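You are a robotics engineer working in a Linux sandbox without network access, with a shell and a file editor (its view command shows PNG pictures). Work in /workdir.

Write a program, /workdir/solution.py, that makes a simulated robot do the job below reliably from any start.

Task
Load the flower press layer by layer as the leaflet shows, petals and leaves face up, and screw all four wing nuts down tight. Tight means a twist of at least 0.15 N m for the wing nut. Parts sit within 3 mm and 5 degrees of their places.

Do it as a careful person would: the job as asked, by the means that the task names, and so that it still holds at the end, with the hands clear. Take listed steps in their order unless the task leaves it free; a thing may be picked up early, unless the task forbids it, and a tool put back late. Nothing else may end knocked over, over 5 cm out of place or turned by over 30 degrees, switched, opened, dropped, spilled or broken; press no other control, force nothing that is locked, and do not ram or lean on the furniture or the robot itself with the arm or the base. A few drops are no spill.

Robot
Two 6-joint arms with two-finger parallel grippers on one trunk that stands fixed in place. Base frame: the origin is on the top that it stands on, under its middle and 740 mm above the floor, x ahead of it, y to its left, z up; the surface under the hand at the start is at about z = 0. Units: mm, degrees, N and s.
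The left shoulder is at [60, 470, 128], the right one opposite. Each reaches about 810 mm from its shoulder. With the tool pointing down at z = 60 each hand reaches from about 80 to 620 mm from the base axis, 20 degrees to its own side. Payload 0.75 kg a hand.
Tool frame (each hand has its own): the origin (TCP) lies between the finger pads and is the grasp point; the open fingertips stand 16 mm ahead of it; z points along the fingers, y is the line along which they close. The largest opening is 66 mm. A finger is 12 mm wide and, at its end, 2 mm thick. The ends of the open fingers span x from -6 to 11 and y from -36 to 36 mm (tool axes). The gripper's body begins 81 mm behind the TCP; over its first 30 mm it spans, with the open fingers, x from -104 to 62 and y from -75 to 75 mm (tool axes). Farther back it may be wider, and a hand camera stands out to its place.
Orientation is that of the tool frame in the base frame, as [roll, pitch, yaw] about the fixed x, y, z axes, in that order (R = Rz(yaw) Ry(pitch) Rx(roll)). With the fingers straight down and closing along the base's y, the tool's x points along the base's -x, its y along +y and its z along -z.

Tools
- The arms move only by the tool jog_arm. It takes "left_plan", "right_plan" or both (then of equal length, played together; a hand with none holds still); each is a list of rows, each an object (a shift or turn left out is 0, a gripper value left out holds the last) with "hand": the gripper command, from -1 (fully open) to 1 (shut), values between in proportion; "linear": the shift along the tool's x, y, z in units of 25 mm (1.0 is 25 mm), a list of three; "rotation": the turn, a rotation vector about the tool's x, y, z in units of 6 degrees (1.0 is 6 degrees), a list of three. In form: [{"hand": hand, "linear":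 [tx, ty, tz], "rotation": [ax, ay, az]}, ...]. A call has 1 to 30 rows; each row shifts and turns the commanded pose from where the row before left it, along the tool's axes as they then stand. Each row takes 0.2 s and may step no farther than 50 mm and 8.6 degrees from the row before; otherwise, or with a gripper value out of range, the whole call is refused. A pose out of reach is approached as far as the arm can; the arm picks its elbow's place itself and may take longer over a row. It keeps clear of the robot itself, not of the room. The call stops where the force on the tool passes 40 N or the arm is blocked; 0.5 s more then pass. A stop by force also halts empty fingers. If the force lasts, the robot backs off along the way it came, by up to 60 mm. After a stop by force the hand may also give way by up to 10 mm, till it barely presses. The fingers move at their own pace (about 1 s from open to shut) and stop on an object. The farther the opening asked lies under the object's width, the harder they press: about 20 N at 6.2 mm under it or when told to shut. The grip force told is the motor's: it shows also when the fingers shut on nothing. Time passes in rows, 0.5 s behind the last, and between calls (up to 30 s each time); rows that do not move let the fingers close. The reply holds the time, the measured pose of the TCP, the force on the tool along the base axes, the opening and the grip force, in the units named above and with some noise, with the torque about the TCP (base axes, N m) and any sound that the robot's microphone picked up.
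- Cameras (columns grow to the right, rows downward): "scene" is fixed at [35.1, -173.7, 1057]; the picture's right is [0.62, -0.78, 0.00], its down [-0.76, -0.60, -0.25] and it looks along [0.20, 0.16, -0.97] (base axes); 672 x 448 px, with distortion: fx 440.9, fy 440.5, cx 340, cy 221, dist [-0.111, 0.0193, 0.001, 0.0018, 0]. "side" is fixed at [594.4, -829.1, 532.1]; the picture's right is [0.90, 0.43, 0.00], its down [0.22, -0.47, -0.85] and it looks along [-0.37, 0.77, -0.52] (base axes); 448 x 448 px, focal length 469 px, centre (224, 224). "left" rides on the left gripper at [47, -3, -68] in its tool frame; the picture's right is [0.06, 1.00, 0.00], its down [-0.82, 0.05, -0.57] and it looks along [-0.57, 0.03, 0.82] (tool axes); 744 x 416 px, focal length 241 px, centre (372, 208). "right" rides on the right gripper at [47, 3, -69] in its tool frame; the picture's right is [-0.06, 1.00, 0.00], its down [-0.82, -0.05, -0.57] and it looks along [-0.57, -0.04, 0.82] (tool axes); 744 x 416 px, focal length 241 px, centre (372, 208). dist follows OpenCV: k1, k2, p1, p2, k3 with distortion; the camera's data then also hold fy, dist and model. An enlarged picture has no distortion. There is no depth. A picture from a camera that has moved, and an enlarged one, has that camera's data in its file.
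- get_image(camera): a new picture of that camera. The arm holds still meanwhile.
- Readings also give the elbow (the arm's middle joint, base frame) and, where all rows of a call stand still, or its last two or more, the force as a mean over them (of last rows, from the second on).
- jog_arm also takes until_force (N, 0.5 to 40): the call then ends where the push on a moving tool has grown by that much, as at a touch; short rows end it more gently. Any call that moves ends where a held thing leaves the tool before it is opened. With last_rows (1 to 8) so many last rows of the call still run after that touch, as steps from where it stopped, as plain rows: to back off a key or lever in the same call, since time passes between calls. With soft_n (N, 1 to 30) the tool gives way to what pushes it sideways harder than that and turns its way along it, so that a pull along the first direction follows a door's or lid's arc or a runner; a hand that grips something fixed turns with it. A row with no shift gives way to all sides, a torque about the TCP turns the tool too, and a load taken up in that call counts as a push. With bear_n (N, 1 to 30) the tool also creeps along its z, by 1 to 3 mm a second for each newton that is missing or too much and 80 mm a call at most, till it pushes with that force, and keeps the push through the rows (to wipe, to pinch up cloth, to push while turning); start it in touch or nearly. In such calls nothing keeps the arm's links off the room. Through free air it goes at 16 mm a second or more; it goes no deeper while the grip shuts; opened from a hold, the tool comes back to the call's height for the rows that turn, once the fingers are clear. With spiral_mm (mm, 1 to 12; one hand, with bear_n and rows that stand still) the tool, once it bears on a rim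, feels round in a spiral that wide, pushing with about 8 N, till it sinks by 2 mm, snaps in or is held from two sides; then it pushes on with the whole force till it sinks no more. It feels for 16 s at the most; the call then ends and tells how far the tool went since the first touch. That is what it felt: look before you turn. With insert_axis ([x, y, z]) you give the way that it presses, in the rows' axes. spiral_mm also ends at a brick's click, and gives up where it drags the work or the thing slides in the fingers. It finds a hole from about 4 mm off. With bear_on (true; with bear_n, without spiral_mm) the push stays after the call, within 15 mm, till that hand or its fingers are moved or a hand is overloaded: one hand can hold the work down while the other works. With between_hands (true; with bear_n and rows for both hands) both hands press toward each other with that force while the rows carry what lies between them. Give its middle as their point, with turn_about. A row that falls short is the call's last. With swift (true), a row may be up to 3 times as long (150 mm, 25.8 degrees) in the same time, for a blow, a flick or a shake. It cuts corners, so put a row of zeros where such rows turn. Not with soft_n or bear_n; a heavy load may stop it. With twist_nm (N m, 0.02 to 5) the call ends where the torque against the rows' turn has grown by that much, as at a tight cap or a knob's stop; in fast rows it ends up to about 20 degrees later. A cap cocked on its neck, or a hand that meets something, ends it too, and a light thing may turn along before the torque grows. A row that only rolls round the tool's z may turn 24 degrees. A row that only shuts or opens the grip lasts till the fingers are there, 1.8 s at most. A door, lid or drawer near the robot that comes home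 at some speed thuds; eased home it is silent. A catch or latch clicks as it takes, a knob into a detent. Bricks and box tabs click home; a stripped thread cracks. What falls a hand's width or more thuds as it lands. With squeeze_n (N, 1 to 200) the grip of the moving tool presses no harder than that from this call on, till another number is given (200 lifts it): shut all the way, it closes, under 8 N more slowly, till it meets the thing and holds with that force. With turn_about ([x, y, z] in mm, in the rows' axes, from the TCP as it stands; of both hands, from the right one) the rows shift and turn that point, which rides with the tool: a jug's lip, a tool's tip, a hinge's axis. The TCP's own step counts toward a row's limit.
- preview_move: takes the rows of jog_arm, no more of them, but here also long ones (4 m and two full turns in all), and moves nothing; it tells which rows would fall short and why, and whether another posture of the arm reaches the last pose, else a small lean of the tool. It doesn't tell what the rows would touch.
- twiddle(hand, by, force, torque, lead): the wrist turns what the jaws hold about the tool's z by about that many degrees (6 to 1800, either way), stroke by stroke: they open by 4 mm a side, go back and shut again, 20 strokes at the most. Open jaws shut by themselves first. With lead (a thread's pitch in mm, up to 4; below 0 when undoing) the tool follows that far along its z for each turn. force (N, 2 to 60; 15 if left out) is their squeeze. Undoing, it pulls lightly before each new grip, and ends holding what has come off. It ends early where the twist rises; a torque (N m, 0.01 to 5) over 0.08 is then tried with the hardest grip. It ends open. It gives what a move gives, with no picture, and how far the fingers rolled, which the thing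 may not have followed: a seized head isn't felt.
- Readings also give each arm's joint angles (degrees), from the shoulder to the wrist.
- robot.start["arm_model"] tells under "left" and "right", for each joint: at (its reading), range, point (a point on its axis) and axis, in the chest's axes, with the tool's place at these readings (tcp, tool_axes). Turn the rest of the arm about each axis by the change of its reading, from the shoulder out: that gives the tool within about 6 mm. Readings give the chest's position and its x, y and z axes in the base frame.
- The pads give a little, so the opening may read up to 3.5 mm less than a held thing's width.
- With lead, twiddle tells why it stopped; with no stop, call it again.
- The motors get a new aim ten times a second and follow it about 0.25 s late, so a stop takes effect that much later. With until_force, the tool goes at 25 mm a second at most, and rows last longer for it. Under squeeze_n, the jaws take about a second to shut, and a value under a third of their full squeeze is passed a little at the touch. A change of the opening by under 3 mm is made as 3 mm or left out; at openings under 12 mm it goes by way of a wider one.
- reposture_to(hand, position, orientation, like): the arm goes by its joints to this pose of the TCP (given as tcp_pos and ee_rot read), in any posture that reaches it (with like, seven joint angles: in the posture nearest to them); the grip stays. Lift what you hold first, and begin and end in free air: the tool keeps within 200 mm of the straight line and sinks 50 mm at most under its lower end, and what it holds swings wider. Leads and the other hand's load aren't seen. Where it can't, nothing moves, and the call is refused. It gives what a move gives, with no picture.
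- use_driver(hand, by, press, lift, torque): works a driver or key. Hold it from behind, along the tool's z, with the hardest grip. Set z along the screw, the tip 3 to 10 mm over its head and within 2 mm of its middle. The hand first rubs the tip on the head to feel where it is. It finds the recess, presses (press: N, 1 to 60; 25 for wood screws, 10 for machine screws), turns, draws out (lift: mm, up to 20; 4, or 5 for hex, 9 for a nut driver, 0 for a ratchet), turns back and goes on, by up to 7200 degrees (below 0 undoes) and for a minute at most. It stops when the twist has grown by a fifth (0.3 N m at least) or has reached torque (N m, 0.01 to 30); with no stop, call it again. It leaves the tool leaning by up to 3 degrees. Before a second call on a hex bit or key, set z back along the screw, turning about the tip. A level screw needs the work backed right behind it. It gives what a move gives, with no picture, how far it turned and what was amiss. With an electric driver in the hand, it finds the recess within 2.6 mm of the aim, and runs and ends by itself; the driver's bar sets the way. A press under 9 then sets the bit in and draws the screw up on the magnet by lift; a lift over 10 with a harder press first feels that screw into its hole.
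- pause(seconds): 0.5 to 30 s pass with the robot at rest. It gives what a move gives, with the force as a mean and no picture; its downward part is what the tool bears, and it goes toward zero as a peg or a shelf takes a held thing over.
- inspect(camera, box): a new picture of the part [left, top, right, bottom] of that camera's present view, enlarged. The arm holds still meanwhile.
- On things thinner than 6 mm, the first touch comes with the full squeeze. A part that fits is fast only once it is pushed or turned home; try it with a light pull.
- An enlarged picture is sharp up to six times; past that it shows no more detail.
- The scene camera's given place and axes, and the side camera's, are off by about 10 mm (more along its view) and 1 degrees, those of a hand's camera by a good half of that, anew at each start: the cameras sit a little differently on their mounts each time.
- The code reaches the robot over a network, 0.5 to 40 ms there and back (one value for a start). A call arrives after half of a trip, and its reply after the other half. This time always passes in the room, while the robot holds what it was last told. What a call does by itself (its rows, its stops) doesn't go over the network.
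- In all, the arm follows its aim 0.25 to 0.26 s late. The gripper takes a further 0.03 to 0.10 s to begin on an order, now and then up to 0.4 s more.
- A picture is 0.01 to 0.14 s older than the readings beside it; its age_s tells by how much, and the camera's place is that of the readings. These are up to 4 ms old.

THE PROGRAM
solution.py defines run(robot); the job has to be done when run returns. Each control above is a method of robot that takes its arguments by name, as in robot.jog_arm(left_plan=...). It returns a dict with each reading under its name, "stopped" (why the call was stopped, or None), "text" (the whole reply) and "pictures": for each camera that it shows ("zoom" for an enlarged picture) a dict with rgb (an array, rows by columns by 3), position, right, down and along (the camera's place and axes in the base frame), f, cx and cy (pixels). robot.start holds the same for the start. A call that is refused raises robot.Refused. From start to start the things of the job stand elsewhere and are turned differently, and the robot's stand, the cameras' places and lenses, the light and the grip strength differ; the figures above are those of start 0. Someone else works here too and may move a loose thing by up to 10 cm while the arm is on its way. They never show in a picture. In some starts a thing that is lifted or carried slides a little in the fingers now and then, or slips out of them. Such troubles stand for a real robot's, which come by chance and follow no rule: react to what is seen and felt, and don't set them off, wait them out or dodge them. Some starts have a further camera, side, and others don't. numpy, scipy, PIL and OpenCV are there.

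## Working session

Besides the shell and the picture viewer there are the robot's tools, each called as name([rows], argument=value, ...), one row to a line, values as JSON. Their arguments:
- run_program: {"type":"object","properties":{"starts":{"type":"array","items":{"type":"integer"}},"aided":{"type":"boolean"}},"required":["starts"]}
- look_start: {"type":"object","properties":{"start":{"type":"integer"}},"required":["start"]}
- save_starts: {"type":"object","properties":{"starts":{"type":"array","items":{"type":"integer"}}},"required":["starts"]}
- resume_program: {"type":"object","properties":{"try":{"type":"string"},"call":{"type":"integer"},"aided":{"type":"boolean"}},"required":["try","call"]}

Start 0 reads:
t: 0.0
left_tcp_pos: [345.7, 69.3, 215.8]
left_ee_rot: [179.1, -0.6, 179.6]
left_wrist_force: [0.3, -0.3, 1.2]
left_torque: [0.05, 0.04, 0.01]
left_finger_gap: 66.0
left_grip_force: 0.1
left_joint angles: [54.5, 30.0, 0.0, 49.0, 0.0, 102.1, 54.1]
left_elbow: [177.0, 306.1, 358.0]
right_tcp_pos: [302.6, -181.1, 255.0]
right_ee_rot: [-179.4, -0.4, -179.8]
right_wrist_force: [0.3, 0.7, -1.0]
right_torque: [-0.02, 0.01, 0.0]
right_finger_gap: 66.0
right_grip_force: 0.1
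right_joint angles: [50.0, 4.3, 0.0, 79.6, -0.1, 96.9, 49.7]
right_elbow: [113.1, -407.0, 423.1]
chest position: [0.1, 0.1, 128.1]
chest axes: [[1.0, -0.0002, 0.0], [0.0002, 1.0, 0.0], [0.0, 0.0, 1.0]]
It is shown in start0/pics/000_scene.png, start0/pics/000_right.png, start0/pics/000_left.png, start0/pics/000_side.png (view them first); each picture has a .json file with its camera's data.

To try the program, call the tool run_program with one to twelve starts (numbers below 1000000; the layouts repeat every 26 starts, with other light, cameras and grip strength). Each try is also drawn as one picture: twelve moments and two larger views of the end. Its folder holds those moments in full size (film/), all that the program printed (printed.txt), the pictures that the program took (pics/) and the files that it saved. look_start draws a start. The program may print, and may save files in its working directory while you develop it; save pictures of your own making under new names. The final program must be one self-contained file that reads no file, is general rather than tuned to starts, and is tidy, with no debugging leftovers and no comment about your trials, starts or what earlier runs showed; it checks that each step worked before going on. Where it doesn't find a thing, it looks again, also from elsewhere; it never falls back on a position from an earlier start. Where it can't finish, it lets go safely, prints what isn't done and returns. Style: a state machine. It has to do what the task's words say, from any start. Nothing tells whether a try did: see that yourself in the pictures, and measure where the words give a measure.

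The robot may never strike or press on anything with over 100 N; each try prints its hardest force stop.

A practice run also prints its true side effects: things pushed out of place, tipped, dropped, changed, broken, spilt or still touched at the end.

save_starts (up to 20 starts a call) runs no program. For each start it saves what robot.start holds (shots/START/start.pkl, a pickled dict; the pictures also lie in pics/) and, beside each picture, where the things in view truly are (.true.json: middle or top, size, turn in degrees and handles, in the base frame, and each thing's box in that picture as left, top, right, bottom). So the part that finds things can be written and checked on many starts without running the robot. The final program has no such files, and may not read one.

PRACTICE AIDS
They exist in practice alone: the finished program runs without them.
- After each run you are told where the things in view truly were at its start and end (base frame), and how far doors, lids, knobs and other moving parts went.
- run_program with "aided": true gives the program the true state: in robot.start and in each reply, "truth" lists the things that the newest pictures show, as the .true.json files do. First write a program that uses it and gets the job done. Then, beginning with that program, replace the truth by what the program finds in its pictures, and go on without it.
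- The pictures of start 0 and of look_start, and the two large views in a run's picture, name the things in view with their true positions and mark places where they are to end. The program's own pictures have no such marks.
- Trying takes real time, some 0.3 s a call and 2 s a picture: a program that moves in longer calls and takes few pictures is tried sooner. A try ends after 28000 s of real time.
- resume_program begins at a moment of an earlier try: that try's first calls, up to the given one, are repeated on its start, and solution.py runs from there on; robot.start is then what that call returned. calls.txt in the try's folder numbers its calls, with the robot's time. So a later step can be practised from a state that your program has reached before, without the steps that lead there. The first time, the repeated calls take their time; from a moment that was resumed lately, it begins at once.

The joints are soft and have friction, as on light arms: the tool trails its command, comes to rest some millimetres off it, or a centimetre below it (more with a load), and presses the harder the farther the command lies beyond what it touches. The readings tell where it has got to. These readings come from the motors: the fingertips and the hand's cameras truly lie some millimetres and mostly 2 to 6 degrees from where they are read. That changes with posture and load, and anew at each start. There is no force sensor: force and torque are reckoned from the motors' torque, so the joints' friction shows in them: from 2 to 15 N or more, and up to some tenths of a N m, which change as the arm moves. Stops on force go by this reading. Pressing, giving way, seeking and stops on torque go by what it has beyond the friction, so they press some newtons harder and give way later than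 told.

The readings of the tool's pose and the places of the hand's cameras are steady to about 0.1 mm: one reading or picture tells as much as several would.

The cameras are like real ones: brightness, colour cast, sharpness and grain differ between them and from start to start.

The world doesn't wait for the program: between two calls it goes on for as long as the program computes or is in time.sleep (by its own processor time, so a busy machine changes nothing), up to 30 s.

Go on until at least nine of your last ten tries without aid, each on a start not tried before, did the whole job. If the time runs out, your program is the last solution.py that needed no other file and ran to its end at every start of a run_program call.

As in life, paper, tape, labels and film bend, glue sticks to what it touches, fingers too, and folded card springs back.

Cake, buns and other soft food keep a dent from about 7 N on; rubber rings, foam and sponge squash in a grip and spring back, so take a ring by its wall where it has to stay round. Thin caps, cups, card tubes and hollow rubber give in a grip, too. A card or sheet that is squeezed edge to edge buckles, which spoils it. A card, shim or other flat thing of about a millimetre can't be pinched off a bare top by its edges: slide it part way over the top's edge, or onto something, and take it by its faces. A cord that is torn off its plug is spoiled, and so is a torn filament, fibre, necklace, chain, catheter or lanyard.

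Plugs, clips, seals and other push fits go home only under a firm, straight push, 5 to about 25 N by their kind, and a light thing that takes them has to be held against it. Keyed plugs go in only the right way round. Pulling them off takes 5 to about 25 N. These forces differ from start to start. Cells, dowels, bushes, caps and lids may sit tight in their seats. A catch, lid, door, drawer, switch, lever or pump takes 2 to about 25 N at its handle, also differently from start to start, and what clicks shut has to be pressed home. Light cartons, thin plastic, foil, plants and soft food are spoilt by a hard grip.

```bash
cd /workdir; ls -laR . | head -60; for f in start0/pics/*.json; do echo $f; cat $f; echo; done; nproc; free -g; python3 -V
```

```text
.:
total 16
drwxr-xr-x  4 agent agent 4096 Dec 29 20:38 .
drwxr-xr-x 22 root  root  4096 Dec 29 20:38 ..
drwxr-xr-x  2 agent agent 4096 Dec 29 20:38 pics
drwxr-xr-x  3 agent agent 4096 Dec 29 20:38 start0

./pics:
total 8
drwxr-xr-x 2 agent agent 4096 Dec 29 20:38 .
drwxr-xr-x 4 agent agent 4096 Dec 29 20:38 ..

./start0:
total 12
drwxr-xr-x 3 agent agent 4096 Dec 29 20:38 .
drwxr-xr-x 4 agent agent 4096 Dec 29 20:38 ..
drwxr-xr-x 2 agent agent 4096 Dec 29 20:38 pics

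./start0/pics:
total 1692
drwxr-xr-x 2 agent agent   4096 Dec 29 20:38 .
drwxr-xr-x 3 agent agent   4096 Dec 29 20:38 ..
-rw-r--r-- 1 agent agent    193 Jan  1  1970 000_left.json
-rw-r--r-- 1 agent agent 475653 Jan  1  1970 000_left.png
-rw-r--r-- 1 agent agent    197 Jan  1  1970 000_right.json
-rw-r--r-- 1 agent agent 423283 Jan  1  1970 000_right.png
-rw-r--r-- 1 agent agent    272 Jan  1  1970 000_scene.json
-rw-r--r-- 1 agent agent 504005 Jan  1  1970 000_scene.png
-rw-r--r-- 1 agent agent    195 Jan  1  1970 000_side.json
-rw-r--r-- 1 agent agent 294868 Jan  1  1970 000_side.png
start0/pics/000_left.json
{"position": [299.2, 65.2, 284.1], "right": [-0.0529, 0.9985, 0.017], "down": [0.8232, 0.0339, 0.5668], "along": [0.5654, 0.0439, -0.8237], "f": 240.7, "cx": 372.0, "cy": 208.0, "age_s": 0.032}
start0/pics/000_right.json
{"position": [255.6, -178.3, 323.7], "right": [0.0564, 0.9984, -0.0109], "down": [0.8212, -0.0401, 0.5693], "along": [0.5679, -0.0411, -0.822], "f": 240.7, "cx": 372.0, "cy": 208.0, "age_s": 0.037}
start0/pics/000_scene.json
{"position": [35.1, -173.7, 1057.0], "right": [0.6234, -0.7819, 0.0], "down": [-0.7568, -0.6034, -0.2512], "along": [0.1964, 0.1566, -0.9679], "f": 440.9, "cx": 340.0, "cy": 221.0, "fy": 440.5, "dist": [-0.111, 0.0193, 0.001, 0.0018, 0], "model": "radial", "age_s": 0.118}
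start0/pics/000_side.json
{"position": [594.4, -829.1, 532.1], "right": [0.9036, 0.4283, 0.0], "down": [0.2235, -0.4715, -0.8531], "along": [-0.3654, 0.7709, -0.5218], "f": 468.7, "cx": 224.0, "cy": 224.0, "age_s": 0.122}
2
               total        used        free      shared  buff/cache   available
Mem:               3           0           3           0           0           3
Swap:              0           0           0
Python 3.13.15
```

View /workdir/start0/pics/000_scene.png

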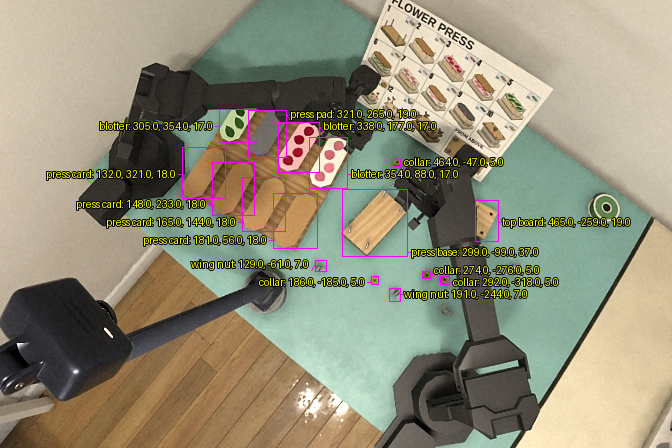

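View /workdir/start0/pics/000_right.png

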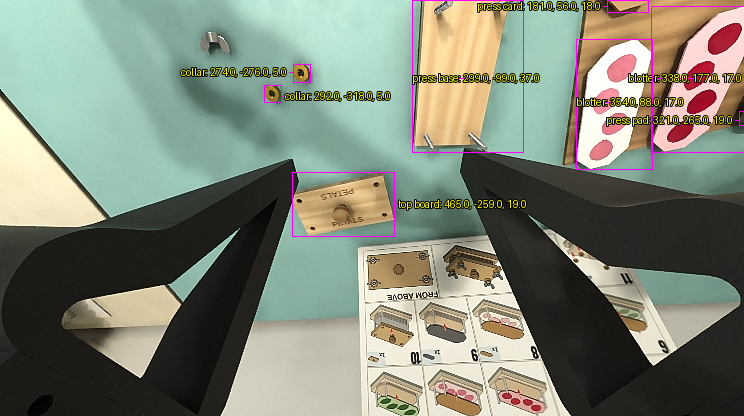

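View /workdir/start0/pics/000_left.png

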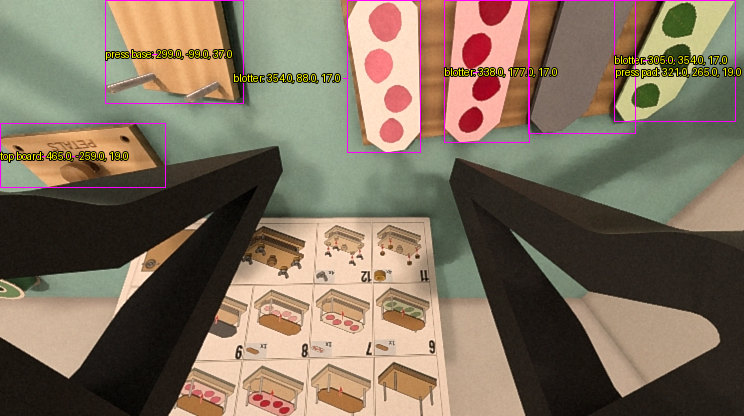

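View /workdir/start0/pics/000_side.png

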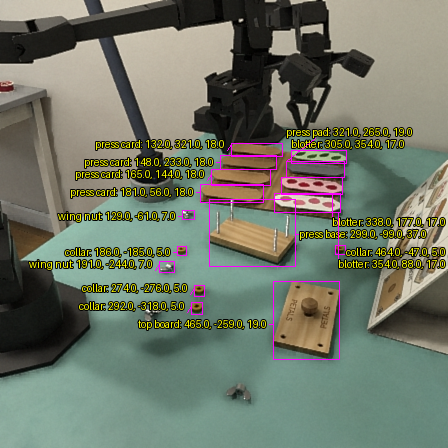

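save_starts(starts=[0,1,2,3,4,5,6,7,8,9,10,11,12])

```text
shots/0: start.pkl, pics/000_scene.true.json, pics/000_right.true.json, pics/000_left.true.json, pics/000_side.true.json
shots/1: start.pkl, pics/000_scene.true.json, pics/000_right.true.json, pics/000_left.true.json, pics/000_side.true.json
shots/2: start.pkl, pics/000_scene.true.json, pics/000_right.true.json, pics/000_left.true.json, pics/000_side.true.json
shots/3: start.pkl, pics/000_scene.true.json, pics/000_right.true.json, pics/000_left.true.json, pics/000_side.true.json
shots/4: start.pkl, pics/000_scene.true.json, pics/000_right.true.json, pics/000_left.true.json, pics/000_side.true.json
shots/5: start.pkl, pics/000_scene.true.json, pics/000_right.true.json, pics/000_left.true.json, pics/000_side.true.json
shots/6: start.pkl, pics/000_scene.true.json, pics/000_right.true.json, pics/000_left.true.json, pics/000_side.true.json
shots/7: start.pkl, pics/000_scene.true.json, pics/000_right.true.json, pics/000_left.true.json, pics/000_side.true.json
shots/8: start.pkl, pics/000_scene.true.json, pics/000_right.true.json, pics/000_left.true.json, pics/000_side.true.json
shots/9: start.pkl, pics/000_scene.true.json, pics/000_right.true.json, pics/000_left.true.json, pics/000_side.true.json
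shots/10: start.pkl, pics/000_scene.true.json, pics/000_right.true.json, pics/000_left.true.json, pics/000_side.true.json
shots/11: start.pkl, pics/000_scene.true.json, pics/000_right.true.json, pics/000_left.true.json, pics/000_side.true.json
shots/12: start.pkl, pics/000_scene.true.json, pics/000_right.true.json, pics/000_left.true.json, pics/000_side.true.json
```

look_start(start=1)

```text
t: 0.0
left_tcp_pos: [369.8, 192.0, 217.7]
left_ee_rot: [179.5, -0.7, 179.7]
left_wrist_force: [-1.0, 0.1, 0.3]
left_torque: [-0.01, 0.0, -0.01]
left_finger_gap: 66.0
left_grip_force: 0.0
left_joint angles: [41.8, 11.8, 0.0, 76.8, 0.1, 92.4, 41.5]
left_elbow: [149.0, 390.1, 410.0]
right_tcp_pos: [335.9, -105.8, 249.4]
right_ee_rot: [-179.3, -0.4, -179.8]
right_wrist_force: [-0.1, 0.4, -0.5]
right_torque: [0.0, 0.02, -0.01]
right_finger_gap: 66.0
right_grip_force: 0.1
right_joint angles: [52.9, 21.9, 0.0, 55.6, -0.1, 103.3, 52.6]
right_elbow: [160.8, -337.0, 384.1]
chest position: [0.0, 0.0, 128.1]
chest axes: [[1.0, -0.0002, 0.0], [0.0002, 1.0, 0.0], [0.0, 0.0, 1.0]]
pictures: runs/002_start1/pics/000_scene.png, runs/002_start1/pics/000_right.png, runs/002_start1/pics/000_left.png, runs/002_start1/pics/000_side.png
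```

```bash
cd /workdir; ls -R shots/0 runs; cat shots/0/pics/*.true.json; python3 -c "
import pickle
s=pickle.load(open('shots/0/start.pkl','rb'))
for k,v in s.items():
    if k=='pictures':
        for c,p in v.items(): print(c,{a:(b if a!='rgb' else b.shape) for a,b in p.items()})
    else: print(k,repr(v))
"; pip list 2>/dev/null; which gcc g++ cc clang
```

```text
runs:
002_start1

runs/002_start1:
pics

runs/002_start1/pics:
000_left.json
000_left.png
000_right.json
000_right.png
000_scene.json
000_scene.png
000_side.json
000_side.png

shots/0:
pics
start.pkl

shots/0/pics:
000_left.json
000_left.png
000_left.true.json
000_right.json
000_right.png
000_right.true.json
000_scene.json
000_scene.png
000_scene.true.json
000_side.json
000_side.png
000_side.true.json
{"time_s": 0.0, "things": [{"name": "press base", "centre": [299.0, -99.0, 37.0], "size": [152.0, 84.0, 73.0], "yaw": -4.0, "tilt": 0, "foot_top_z": [0.0, 73.0], "box": [105, 0, 243, 103]}, {"name": "press card", "centre": [181.0, 56.0, 18.0], "size": [146.0, 60.0, 3.0], "yaw": 9.0, "tilt": 0, "foot_top_z": [16.0, 19.0]}, {"name": "blotter", "centre": [338.0, 177.0, 17.0], "size": [146.0, 60.0, 2.0], "yaw": 9.0, "tilt": 0, "foot_top_z": [16.0, 18.0], "box": [444, 0, 529, 142]}, {"name": "press card", "centre": [165.0, 144.0, 18.0], "size": [146.0, 60.0, 3.0], "yaw": 11.0, "tilt": 0, "foot_top_z": [16.0, 19.0]}, {"name": "blotter", "centre": [305.0, 354.0, 17.0], "size": [146.0, 60.0, 2.0], "yaw": 12.0, "tilt": 0, "foot_top_z": [16.0, 18.0], "box": [614, 0, 735, 121]}, {"name": "press card", "centre": [148.0, 233.0, 18.0], "size": [146.0, 60.0, 3.0], "yaw": 12.0, "tilt": 0, "foot_top_z": [16.0, 19.0]}, {"name": "blotter", "centre": [354.0, 88.0, 17.0], "size": [146.0, 60.0, 2.0], "yaw": 12.0, "tilt": 0, "foot_top_z":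 [16.0, 18.0], "box": [347, 0, 420, 152]}, {"name": "press card", "centre": [132.0, 321.0, 18.0], "size": [146.0, 60.0, 3.0], "yaw": 9.0, "tilt": 0, "foot_top_z": [16.0, 19.0]}, {"name": "press pad", "centre": [321.0, 265.0, 19.0], "size": [146.0, 60.0, 5.0], "yaw": 11.0, "tilt": 0, "foot_top_z": [16.0, 21.0], "box": [528, 0, 635, 133]}, {"name": "top board", "centre": [465.0, -259.0, 19.0], "size": [150.0, 82.0, 38.0], "yaw": -82.0, "tilt": 0, "foot_top_z": [0.0, 38.0], "box": [0, 123, 165, 187]}, {"name": "collar", "centre": [464.0, -47.0, 5.0], "size": [18.0, 18.0, 9.0], "yaw": -123.0, "tilt": 0, "foot_top_z": [0.0, 9.0]}, {"name": "collar", "centre": [186.0, -185.0, 5.0], "size": [18.0, 18.0, 9.0], "yaw": -80.0, "tilt": 0, "foot_top_z": [0.0, 9.0]}, {"name": "collar", "centre": [292.0, -318.0, 5.0], "size": [18.0, 18.0, 9.0], "yaw": -16.0, "tilt": 0, "foot_top_z": [0.0, 9.0]}, {"name": "collar", "centre": [274.0, -276.0, 5.0], "size": [18.0, 18.0, 9.0], "yaw": -7.0, "tilt": 0, "foot_top_z": [0.0, 9.0]}, {"name": "wing nut", "centre": [129.0, -61.0, 7.0], "size": [33.0, 14.0, 19.0], "yaw": 88.0, "tilt": 90, "foot_top_z": [0.0, 14.0]}, {"name": "wing nut", "centre": [191.0, -244.0, 7.0], "size": [33.0, 14.0, 19.0], "yaw": -99.0, "tilt": 90, "foot_top_z": [0.0, 14.0]}]}{"time_s": 0.0, "things": [{"name": "press base", "centre": [299.0, -99.0, 37.0], "size": [152.0, 84.0, 73.0], "yaw": -4.0, "tilt": 0, "foot_top_z": [0.0, 73.0], "box": [412, 0, 523, 152]}, {"name": "press card", "centre": [181.0, 56.0, 18.0], "size": [146.0, 60.0, 3.0], "yaw": 9.0, "tilt": 0, "foot_top_z": [16.0, 19.0], "box": [607, 0, 648, 12]}, {"name": "blotter", "centre": [338.0, 177.0, 17.0], "size": [146.0, 60.0, 2.0], "yaw": 9.0, "tilt": 0, "foot_top_z": [16.0, 18.0], "box": [651, 6, 744, 152]}, {"name":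 "press card", "centre": [165.0, 144.0, 18.0], "size": [146.0, 60.0, 3.0], "yaw": 11.0, "tilt": 0, "foot_top_z": [16.0, 19.0]}, {"name": "blotter", "centre": [305.0, 354.0, 17.0], "size": [146.0, 60.0, 2.0], "yaw": 12.0, "tilt": 0, "foot_top_z": [16.0, 18.0]}, {"name": "press card", "centre": [148.0, 233.0, 18.0], "size": [146.0, 60.0, 3.0], "yaw": 12.0, "tilt": 0, "foot_top_z": [16.0, 19.0]}, {"name": "blotter", "centre": [354.0, 88.0, 17.0], "size": [146.0, 60.0, 2.0], "yaw": 12.0, "tilt": 0, "foot_top_z": [16.0, 18.0], "box": [576, 39, 652, 169]}, {"name": "press card", "centre": [132.0, 321.0, 18.0], "size": [146.0, 60.0, 3.0], "yaw": 9.0, "tilt": 0, "foot_top_z": [16.0, 19.0]}, {"name": "press pad", "centre": [321.0, 265.0, 19.0], "size": [146.0, 60.0, 5.0], "yaw": 11.0, "tilt": 0, "foot_top_z": [16.0, 21.0], "box": [739, 111, 744, 125]}, {"name": "top board", "centre": [465.0, -259.0, 19.0], "size": [150.0, 82.0, 38.0], "yaw": -82.0, "tilt": 0, "foot_top_z": [0.0, 38.0], "box": [292, 172, 394, 236]}, {"name": "collar", "centre": [464.0, -47.0, 5.0], "size": [18.0, 18.0, 9.0], "yaw": -123.0, "tilt": 0, "foot_top_z": [0.0, 9.0]}, {"name": "collar", "centre": [186.0, -185.0, 5.0], "size": [18.0, 18.0, 9.0], "yaw": -80.0, "tilt": 0, "foot_top_z": [0.0, 9.0]}, {"name": "collar", "centre": [292.0, -318.0, 5.0], "size": [18.0, 18.0, 9.0], "yaw": -16.0, "tilt": 0, "foot_top_z": [0.0, 9.0], "box": [264, 85, 281, 102]}, {"name": "collar", "centre": [274.0, -276.0, 5.0], "size": [18.0, 18.0, 9.0], "yaw": -7.0, "tilt": 0, "foot_top_z": [0.0, 9.0], "box": [293, 64, 310, 82]}, {"name": "wing nut", "centre": [129.0, -61.0, 7.0], "size": [33.0, 14.0, 19.0], "yaw": 88.0, "tilt": 90, "foot_top_z": [0.0, 14.0]}, {"name": "wing nut", "centre": [191.0, -244.0, 7.0], "size": [33.0, 14.0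, 19.0], "yaw": -99.0, "tilt": 90, "foot_top_z": [0.0, 14.0]}]}{"time_s": 0.0, "things": [{"name": "press base", "centre": [299.0, -99.0, 37.0], "size": [152.0, 84.0, 73.0], "yaw": -4.0, "tilt": 0, "foot_top_z": [0.0, 73.0], "box": [342, 189, 407, 256]}, {"name": "press card", "centre": [181.0, 56.0, 18.0], "size": [146.0, 60.0, 3.0], "yaw": 9.0, "tilt": 0, "foot_top_z": [16.0, 19.0], "box": [273, 193, 317, 248]}, {"name": "blotter", "centre": [338.0, 177.0, 17.0], "size": [146.0, 60.0, 2.0], "yaw": 9.0, "tilt": 0, "foot_top_z": [16.0, 18.0], "box": [278, 122, 319, 172]}, {"name": "press card", "centre": [165.0, 144.0, 18.0], "size": [146.0, 60.0, 3.0], "yaw": 11.0, "tilt": 0, "foot_top_z": [16.0, 19.0], "box": [242, 177, 285, 231]}, {"name": "blotter", "centre": [305.0, 354.0, 17.0], "size": [146.0, 60.0, 2.0], "yaw": 12.0, "tilt": 0, "foot_top_z": [16.0, 18.0], "box": [219, 109, 257, 142]}, {"name": "press card", "centre": [148.0, 233.0, 18.0], "size": [146.0, 60.0, 3.0], "yaw": 12.0, "tilt": 0, "foot_top_z": [16.0, 19.0], "box": [212, 162, 254, 215]}, {"name": "blotter", "centre": [354.0, 88.0, 17.0], "size": [146.0, 60.0, 2.0], "yaw": 12.0, "tilt": 0, "foot_top_z": [16.0, 18.0], "box": [309, 137, 347, 188]}, {"name": "press card", "centre": [132.0, 321.0, 18.0], "size": [146.0, 60.0, 3.0], "yaw": 9.0, "tilt": 0, "foot_top_z": [16.0, 19.0], "box": [182, 147, 225, 198]}, {"name": "press pad", "centre": [321.0, 265.0, 19.0], "size": [146.0, 60.0, 5.0], "yaw": 11.0, "tilt": 0, "foot_top_z": [16.0, 21.0], "box": [248, 110, 286, 157]}, {"name": "top board", "centre": [465.0, -259.0, 19.0], "size": [150.0, 82.0, 38.0], "yaw": -82.0, "tilt": 0, "foot_top_z": [0.0, 38.0], "box": [475, 200, 498, 241]}, {"name": "collar", "centre": [464.0, -47.0, 5.0], "size": [18.0, 18.0, 9.0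], "yaw": -123.0, "tilt": 0, "foot_top_z": [0.0, 9.0], "box": [393, 159, 400, 166]}, {"name": "collar", "centre": [186.0, -185.0, 5.0], "size": [18.0, 18.0, 9.0], "yaw": -80.0, "tilt": 0, "foot_top_z": [0.0, 9.0], "box": [371, 276, 378, 284]}, {"name": "collar", "centre": [292.0, -318.0, 5.0], "size": [18.0, 18.0, 9.0], "yaw": -16.0, "tilt": 0, "foot_top_z": [0.0, 9.0], "box": [440, 276, 449, 284]}, {"name": "collar", "centre": [274.0, -276.0, 5.0], "size": [18.0, 18.0, 9.0], "yaw": -7.0, "tilt": 0, "foot_top_z": [0.0, 9.0], "box": [422, 271, 430, 278]}, {"name": "wing nut", "centre": [129.0, -61.0, 7.0], "size": [33.0, 14.0, 19.0], "yaw": 88.0, "tilt": 90, "foot_top_z": [0.0, 14.0], "box": [315, 260, 326, 271]}, {"name": "wing nut", "centre": [191.0, -244.0, 7.0], "size": [33.0, 14.0, 19.0], "yaw": -99.0, "tilt": 90, "foot_top_z": [0.0, 14.0], "box": [389, 288, 400, 301]}]}{"time_s": 0.0, "things": [{"name": "press base", "centre": [299.0, -99.0, 37.0], "size": [152.0, 84.0, 73.0], "yaw": -4.0, "tilt": 0, "foot_top_z": [0.0, 73.0], "box": [209, 199, 295, 266]}, {"name": "press card", "centre": [181.0, 56.0, 18.0], "size": [146.0, 60.0, 3.0], "yaw": 9.0, "tilt": 0, "foot_top_z": [16.0, 19.0], "box": [200, 184, 263, 202]}, {"name": "blotter", "centre": [338.0, 177.0, 17.0], "size": [146.0, 60.0, 2.0], "yaw": 9.0, "tilt": 0, "foot_top_z": [16.0, 18.0], "box": [281, 177, 342, 194]}, {"name": "press card", "centre": [165.0, 144.0, 18.0], "size": [146.0, 60.0, 3.0], "yaw": 11.0, "tilt": 0, "foot_top_z": [16.0, 19.0], "box": [211, 169, 270, 185]}, {"name": "blotter", "centre": [305.0, 354.0, 17.0], "size": [146.0, 60.0, 2.0], "yaw": 12.0, "tilt": 0, "foot_top_z": [16.0, 18.0], "box": [291, 150, 346, 163]}, {"name": "press card", "centre": [148.0, 233.0, 18.0], "size": [146.0,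 60.0, 3.0], "yaw": 12.0, "tilt": 0, "foot_top_z": [16.0, 19.0], "box": [220, 155, 276, 169]}, {"name": "blotter", "centre": [354.0, 88.0, 17.0], "size": [146.0, 60.0, 2.0], "yaw": 12.0, "tilt": 0, "foot_top_z": [16.0, 18.0], "box": [274, 193, 340, 212]}, {"name": "press card", "centre": [132.0, 321.0, 18.0], "size": [146.0, 60.0, 3.0], "yaw": 9.0, "tilt": 0, "foot_top_z": [16.0, 19.0], "box": [231, 143, 282, 156]}, {"name": "press pad", "centre": [321.0, 265.0, 19.0], "size": [146.0, 60.0, 5.0], "yaw": 11.0, "tilt": 0, "foot_top_z": [16.0, 21.0], "box": [286, 161, 344, 177]}, {"name": "top board", "centre": [465.0, -259.0, 19.0], "size": [150.0, 82.0, 38.0], "yaw": -82.0, "tilt": 0, "foot_top_z": [0.0, 38.0], "box": [273, 281, 339, 359]}, {"name": "collar", "centre": [464.0, -47.0, 5.0], "size": [18.0, 18.0, 9.0], "yaw": -123.0, "tilt": 0, "foot_top_z": [0.0, 9.0], "box": [335, 245, 345, 254]}, {"name": "collar", "centre": [186.0, -185.0, 5.0], "size": [18.0, 18.0, 9.0], "yaw": -80.0, "tilt": 0, "foot_top_z": [0.0, 9.0], "box": [177, 246, 186, 255]}, {"name": "collar", "centre": [292.0, -318.0, 5.0], "size": [18.0, 18.0, 9.0], "yaw": -16.0, "tilt": 0, "foot_top_z": [0.0, 9.0], "box": [191, 302, 202, 314]}, {"name": "collar", "centre": [274.0, -276.0, 5.0], "size": [18.0, 18.0, 9.0], "yaw": -7.0, "tilt": 0, "foot_top_z": [0.0, 9.0], "box": [194, 285, 204, 296]}, {"name": "wing nut", "centre": [129.0, -61.0, 7.0], "size": [33.0, 14.0, 19.0], "yaw": 88.0, "tilt": 90, "foot_top_z": [0.0, 14.0], "box": [182, 210, 194, 219]}, {"name": "wing nut", "centre": [191.0, -244.0, 7.0], "size": [33.0, 14.0, 19.0], "yaw": -99.0, "tilt": 90, "foot_top_z": [0.0, 14.0], "box": [159, 261, 174, 272]}]}stopped None
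text 't: 0.0\nleft_tcp_pos: [345.7, 69.3, 215.8]\nleft_ee_rot: [179.1, -0.6, 179.6]\nleft_wrist_force: [0.3, -0.3, 1.2]\nleft_torque: [0.05, 0.04, 0.01]\nleft_finger_gap: 66.0\nleft_grip_force: 0.1\nleft_joint angles: [54.5, 30.0, 0.0, 49.0, 0.0, 102.1, 54.1]\nleft_elbow: [177.0, 306.1, 358.0]\nright_tcp_pos: [302.6, -181.1, 255.0]\nright_ee_rot: [-179.4, -0.4, -179.8]\nright_wrist_force: [0.3, 0.7, -1.0]\nright_torque: [-0.02, 0.01, 0.0]\nright_finger_gap: 66.0\nright_grip_force: 0.1\nright_joint angles: [50.0, 4.3, 0.0, 79.6, -0.1, 96.9, 49.7]\nright_elbow: [113.1, -407.0, 423.1]\nchest position: [0.1, 0.1, 128.1]\nchest axes: [[1.0, -0.0002, 0.0], [0.0002, 1.0, 0.0], [0.0, 0.0, 1.0]]'
t 0.0
left_tcp_pos [345.7, 69.3, 215.8]
left_ee_rot [179.1, -0.6, 179.6]
left_wrist_force [0.3, -0.3, 1.2]
left_torque [0.05, 0.04, 0.01]
left_finger_gap 66.0
left_grip_force 0.1
left_joint angles [54.5, 30.0, 0.0, 49.0, 0.0, 102.1, 54.1]
left_elbow [177.0, 306.1, 358.0]
right_tcp_pos [302.6, -181.1, 255.0]
right_ee_rot [-179.4, -0.4, -179.8]
right_wrist_force [0.3, 0.7, -1.0]
right_torque [-0.02, 0.01, 0.0]
right_finger_gap 66.0
right_grip_force 0.1
right_joint angles [50.0, 4.3, 0.0, 79.6, -0.1, 96.9, 49.7]
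right_elbow [113.1, -407.0, 423.1]
chest position [0.1, 0.1, 128.1]
chest axes [[1.0, -0.0002, 0.0], [0.0002, 1.0, 0.0], [0.0, 0.0, 1.0]]
scene {'position': array([  35.1, -173.7, 1057. ]), 'right': array([ 0.6234, -0.7819,  0.    ]), 'down': array([-0.7568, -0.6034, -0.2512]), 'along': array([ 0.1964,  0.1566, -0.9679]), 'f': 440.9, 'cx': 340.0, 'cy': 221.0, 'fy': 440.5, 'dist': array([-0.111 ,  0.0193,  0.001 ,  0.0018,  0.    ]), 'model': 'radial', 'age_s': 0.118, 'rgb': (448, 672, 3)}
right {'position': array([ 255.6, -178.3,  323.7]), 'right': array([ 0.0564,  0.9984, -0.0109]), 'down': array([ 0.8212, -0.0401,  0.5693]), 'along': array([ 0.5679, -0.0411, -0.822 ]), 'f': 240.7, 'cx': 372.0, 'cy': 208.0, 'age_s': 0.037, 'rgb': (416, 744, 3)}
left {'position': array([299.2,  65.2, 284.1]), 'right': array([-0.0529,  0.9985,  0.017 ]), 'down': array([0.8232, 0.0339, 0.5668]), 'along': array([ 0.5654,  0.0439, -0.8237]), 'f': 240.7, 'cx': 372.0, 'cy': 208.0, 'age_s': 0.032, 'rgb': (416, 744, 3)}
side {'position': array([ 594.4, -829.1,  532.1]), 'right': array([0.9036, 0.4283, 0.    ]), 'down': array([ 0.2235, -0.4715, -0.8531]), 'along': array([-0.3654,  0.7709, -0.5218]), 'f': 468.7, 'cx': 224.0, 'cy': 224.0, 'age_s': 0.122, 'rgb': (448, 448, 3)}
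arm_model {'left': {'at': [54.53, 30.0, 0.0, 48.98, 0.01, 102.14, 54.09], 'range': [[-175.0, 175.0], [-104.0, 70.0], [0.0, 0.0], [2.0, 178.0], [-175.0, 175.0], [-105.0, 126.0], [-175.0, 175.0]], 'point': [[60.0, 470.0, -48.0], [60.0, 470.0, 0.0], [60.0, 470.0, 0.0], [177.0, 305.8, 230.1], [290.9, 146.0, 268.3], [347.9, 66.0, 287.4], [346.7, 67.7, 182.7]], 'axis': [[0.0, 0.0, -1.0], [0.8144, 0.5803, 0.0], [0.0, 0.0, 0.0], [0.8144, 0.5803, 0.0], [-0.5696, 0.7994, -0.1912], [0.8144, 0.5803, -0.0002], [0.0115, -0.0158, 0.9998]], 'slides': [False, False, False, False, False, False, False], 'tcp': [345.6, 69.2, 87.7], 'tool_axes': [[-0.9999, 0.0069, 0.0108], [0.007, 0.9999, 0.0157], [-0.0107, 0.0158, -0.9998]]}, 'right': {'at': [50.02, 4.29, 0.0, 79.56, -0.05, 96.95, 49.75], 'range': [[-175.0, 175.0], [-104.0, 70.0], [0.0, 0.0], [2.0, 178.0], [-175.0, 175.0], [-105.0, 126.0], [-175.0, 175.0]], 'point': [[60.0, -470.0, -48.0], [60.0, -470.0, 0.0], [60.0, -470.0, 0.0], [112.6, -407.3, 294.7], [240.4, -254.9, 316.1], [304.3, -178.7, 326.8], [303.4, -179.9, 222.1]], 'axis': [[0.0, 0.0, 1.0], [-0.7662, 0.6426, 0.0], [0.0, 0.0, 0.0], [-0.7662, 0.6426, 0.0], [0.6389, 0.7618, 0.107], [-0.7662, 0.6427, -0.0009], [-0.0083, -0.0113, -0.9999]], 'slides': [False, False, False, False, False, False, False], 'tcp': [302.7, -181.0, 127.1], 'tool_axes': [[-1.0, -0.0038, 0.0076], [-0.0038, 0.9999, -0.0113], [-0.0075, -0.0113, -0.9999]]}}which: no gcc in (/usr/local/sbin:/usr/local/bin:/usr/sbin:/usr/bin:/sbin:/bin)
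which: no g++ in (/usr/local/sbin:/usr/local/bin:/usr/sbin:/usr/bin:/sbin:/bin)
which: no cc in (/usr/local/sbin:/usr/local/bin:/usr/sbin:/usr/bin:/sbin:/bin)
which: no clang in (/usr/local/sbin:/usr/local/bin:/usr/sbin:/usr/bin:/sbin:/bin)
```

save_starts(starts=[13,14,15,16,17,18,19,20,21,22,23,24,25])

```text
shots/13: start.pkl, pics/000_scene.true.json, pics/000_right.true.json, pics/000_left.true.json, pics/000_side.true.json
shots/14: start.pkl, pics/000_scene.true.json, pics/000_right.true.json, pics/000_left.true.json, pics/000_side.true.json
shots/15: start.pkl, pics/000_scene.true.json, pics/000_right.true.json, pics/000_left.true.json, pics/000_side.true.json
shots/16: start.pkl, pics/000_scene.true.json, pics/000_right.true.json, pics/000_left.true.json, pics/000_side.true.json
shots/17: start.pkl, pics/000_scene.true.json, pics/000_right.true.json, pics/000_left.true.json, pics/000_side.true.json
shots/18: start.pkl, pics/000_scene.true.json, pics/000_right.true.json, pics/000_left.true.json, pics/000_side.true.json
shots/19: start.pkl, pics/000_scene.true.json, pics/000_right.true.json, pics/000_left.true.json, pics/000_side.true.json
shots/20: start.pkl, pics/000_scene.true.json, pics/000_right.true.json, pics/000_left.true.json, pics/000_side.true.json
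shots/21: start.pkl, pics/000_scene.true.json, pics/000_right.true.json, pics/000_left.true.json, pics/000_side.true.json
shots/22: start.pkl, pics/000_scene.true.json, pics/000_right.true.json, pics/000_left.true.json, pics/000_side.true.json
shots/23: start.pkl, pics/000_scene.true.json, pics/000_right.true.json, pics/000_left.true.json, pics/000_side.true.json
shots/24: start.pkl, pics/000_scene.true.json, pics/000_right.true.json, pics/000_left.true.json, pics/000_side.true.json
shots/25: start.pkl, pics/000_scene.true.json, pics/000_right.true.json, pics/000_left.true.json, pics/000_side.true.json
```

View /workdir/runs/002_start1/pics/000_scene.png

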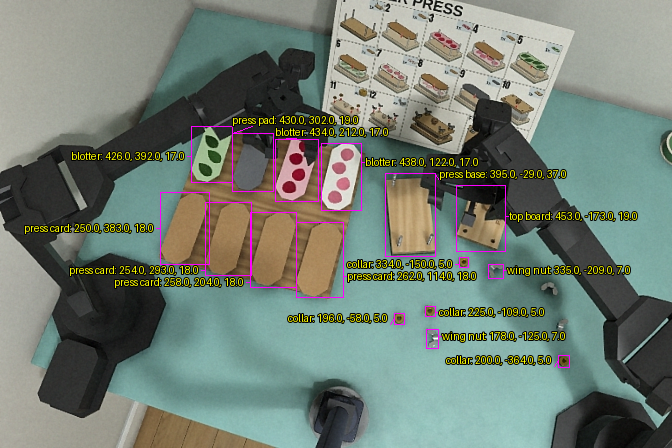

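```bash
cd /workdir; mkdir -p v; cat > mont.py <<'E'
import pickle,numpy as np,cv2,json
from PIL import Image
ims=[]
for s in range(26):
    d=pickle.load(open(f'shots/{s}/start.pkl','rb'))
    p=d['pictures']
    im=p['scene']['rgb'].copy()
    cv2.putText(im,str(s),(5,25),0,0.8,(255,0,0),2)
    ims.append(im)
    print(s,list(p.keys()),p['scene']['rgb'].shape,p['scene']['position'],p['scene']['f'],p['left']['f'],p['right']['f'],p['side']['position'] if 'side' in p else None,d['left_tcp_pos'],d['right_tcp_pos'])
for k in range(0,26,6):
    g=ims[k:k+6]
    while len(g)<6:g.append(np.zeros_like(ims[0]))
    m=np.vstack([np.hstack(g[:3]),np.hstack(g[3:])])
    Image.fromarray(m).save(f'v/m{k}.png')
E
python3 mont.py; python3 -c "
import numpy,scipy,cv2,PIL
print(numpy.__version__,scipy.__version__,cv2.__version__,PIL.__version__)
"; python3 -c "import matplotlib" ; python3 -c "import torch"; python3 -c "import sklearn"; python3 -c "import numba"
```

```text
0 ['scene', 'right', 'left', 'side'] (448, 672, 3) [  35.1 -173.7 1057. ] 440.9 240.7 240.7 [ 594.4 -829.1  532.1] [345.7, 69.3, 215.8] [302.6, -181.1, 255.0]
1 ['scene', 'right', 'left', 'side'] (448, 672, 3) [ -11.7  -18.7 1004.7] 550.7 240.7 240.7 [ 564.  -753.9  525.6] [369.8, 192.0, 217.7] [335.9, -105.8, 249.4]
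2 ['scene', 'right', 'left', 'side'] (448, 672, 3) [ 578.9 -497.3  895.7] 422.0 240.7 240.7 [  -38.2 -1127.8   538.8] [357.5, 215.2, 217.5] [341.7, -86.1, 216.1]
3 ['scene', 'right', 'left', 'side'] (448, 672, 3) [-134.2   18.8 1080.5] 523.8 240.7 240.7 [ 541.4 -895.2  382.9] [318.2, 151.6, 217.4] [363.6, -203.1, 217.5]
4 ['scene', 'right', 'left', 'side'] (448, 672, 3) [-339.4 -470.6  711.8] 539.2 240.7 240.7 [-1221.4 -2229.7   787.6] [341.6, 360.6, 279.0] [350.5, -39.6, 215.8]
5 ['scene', 'right', 'left', 'side'] (448, 672, 3) [-88.2   6.9 636.5] 343.1 240.7 240.7 [ 273.2 -947.2  382.1] [310.2, 169.5, 279.8] [320.3, -148.5, 217.1]
6 ['scene', 'right', 'left', 'side'] (448, 672, 3) [  32.8  -12.3 1091.3] 523.1 240.7 240.7 [-133.5 -759.6  561.2] [318.1, 151.1, 217.5] [335.0, -109.8, 217.4]
7 ['scene', 'right', 'left', 'side'] (448, 672, 3) [   5.3  215.5 1077.2] 481.0 240.7 240.7 [ 611.  -789.9  527.4] [304.6, 178.6, 286.5] [346.2, -67.4, 216.5]
8 ['scene', 'right', 'left', 'side'] (448, 672, 3) [ -15.8   89.1 1114. ] 552.3 240.7 240.7 [ 573.5 -918.3  336. ] [318.7, 152.8, 283.8] [327.4, -130.7, 242.4]
9 ['scene', 'right', 'left', 'side'] (448, 672, 3) [ -51.3  -16.8 1422.9] 552.6 240.7 240.7 [ 644.4 -767.1  547.1] [326.9, 130.3, 217.1] [324.7, -138.4, 217.5]
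10 ['scene', 'right', 'left', 'side'] (448, 672, 3) [-357.  -948.5  809.9] 552.6 240.7 240.7 [ -981.1 -1726.4   717.7] [334.6, 111.2, 252.3] [359.0, -211.8, 217.6]
11 ['scene', 'right', 'left', 'side'] (448, 672, 3) [ 521.5  -83.9 1417.4] 552.6 240.7 240.7 [-140.1 -736.5  450.7] [371.4, 189.9, 217.7] [328.1, -127.2, 217.5]
12 ['scene', 'right', 'left', 'side'] (448, 672, 3) [-144.4   88.1 1082.1] 450.3 240.7 240.7 [  470.6 -1162.6   484.2] [295.0, 296.7, 282.6] [288.8, -8.8, 216.2]
13 ['scene', 'right', 'left', 'side'] (448, 672, 3) [ 120.1  -32.8 1078.6] 485.0 240.7 240.7 [ -99.5 -768.8  492.1] [366.1, 199.2, 217.6] [342.1, -84.7, 216.7]
14 ['scene', 'right', 'left', 'side'] (448, 672, 3) [ -75.3   94.7 1061.9] 549.7 240.7 240.7 [ 309.  -873.5  553.6] [296.7, 191.9, 259.6] [332.8, -117.1, 238.9]
15 ['scene', 'right', 'left', 'side'] (448, 672, 3) [ -39.7 -101.9 1030.5] 539.3 240.7 240.7 [ 408.6 -945.1  460.8] [331.0, 122.2, 254.0] [344.7, -235.6, 244.2]
16 ['scene', 'right', 'left', 'side'] (448, 672, 3) [  46.9 -109.1 1108.6] 494.0 240.7 240.7 [ 583.8 -909.9  441.7] [373.1, 186.8, 217.3] [339.4, -93.4, 216.7]
17 ['scene', 'right', 'left', 'side'] (448, 672, 3) [ -19.3 -158.3 1092.6] 502.6 240.7 240.7 [  379.5 -1001.8   386.4] [370.0, 192.9, 217.8] [341.3, -89.0, 216.1]
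18 ['scene', 'right', 'left', 'side'] (448, 672, 3) [ -65.6   59.5 1046.4] 552.6 240.7 240.7 [  53.8 -850.9  542.7] [318.4, 151.3, 217.3] [323.8, -139.9, 217.9]
19 ['scene', 'right', 'left', 'side'] (448, 672, 3) [ 150.7   38.5 1133.9] 519.8 240.7 240.7 [-412.4 -977.6 1488.1] [330.3, 122.9, 217.6] [334.7, -111.6, 259.6]
20 ['scene', 'right', 'left', 'side'] (448, 672, 3) [ 237.4 -104.7 1083.9] 374.8 240.7 240.7 [-360.6 -877.4  698.3] [307.8, 283.3, 333.7] [289.0, -2.1, 215.9]
21 ['scene', 'right', 'left', 'side'] (448, 672, 3) [  79.5  295.  1051.7] 522.6 240.7 240.7 [  284.5 -1232.8   446.1] [325.2, 135.7, 216.9] [366.4, -197.8, 218.0]
22 ['scene', 'right', 'left', 'side'] (448, 672, 3) [ 106.6 -121.7 1049.4] 448.6 240.7 240.7 [ 134.9 -912.5  385. ] [335.4, 108.9, 216.9] [408.7, -313.5, 217.5]
23 ['scene', 'right', 'left', 'side'] (448, 672, 3) [-174.5  -76.1 1392.9] 552.6 240.7 240.7 [ 379.6 -982.5  341.7] [341.1, 87.9, 216.4] [329.0, -255.9, 218.3]
24 ['scene', 'right', 'left', 'side'] (448, 672, 3) [ 256.4  -41.9 1084.5] 408.7 240.7 240.7 [-253.8 -971.5  654.7] [369.6, 194.1, 216.6] [277.9, -77.9, 215.8]
25 ['scene', 'right', 'left', 'side'] (448, 672, 3) [ -37.2  207.3 1061.1] 531.3 240.7 240.7 [ 128.8 -816.1  491.9] [395.1, 380.2, 260.0] [288.2, -18.3, 216.3]
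2.3.5 1.16.1 4.12.0 12.3.0Traceback (most recent call last):
  File "<string>", line 1, in <module>
    import matplotlib
ModuleNotFoundError: No module named 'matplotlib'
Traceback (most recent call last):
  File "<string>", line 1, in <module>
    import torch
ModuleNotFoundError: No module named 'torch'
Traceback (most recent call last):
  File "<string>", line 1, in <module>
    import sklearn
ModuleNotFoundError: No module named 'sklearn'
Traceback (most recent call last):
  File "<string>", line 1, in <module>
    import numba
ModuleNotFoundError: No module named 'numba'
```

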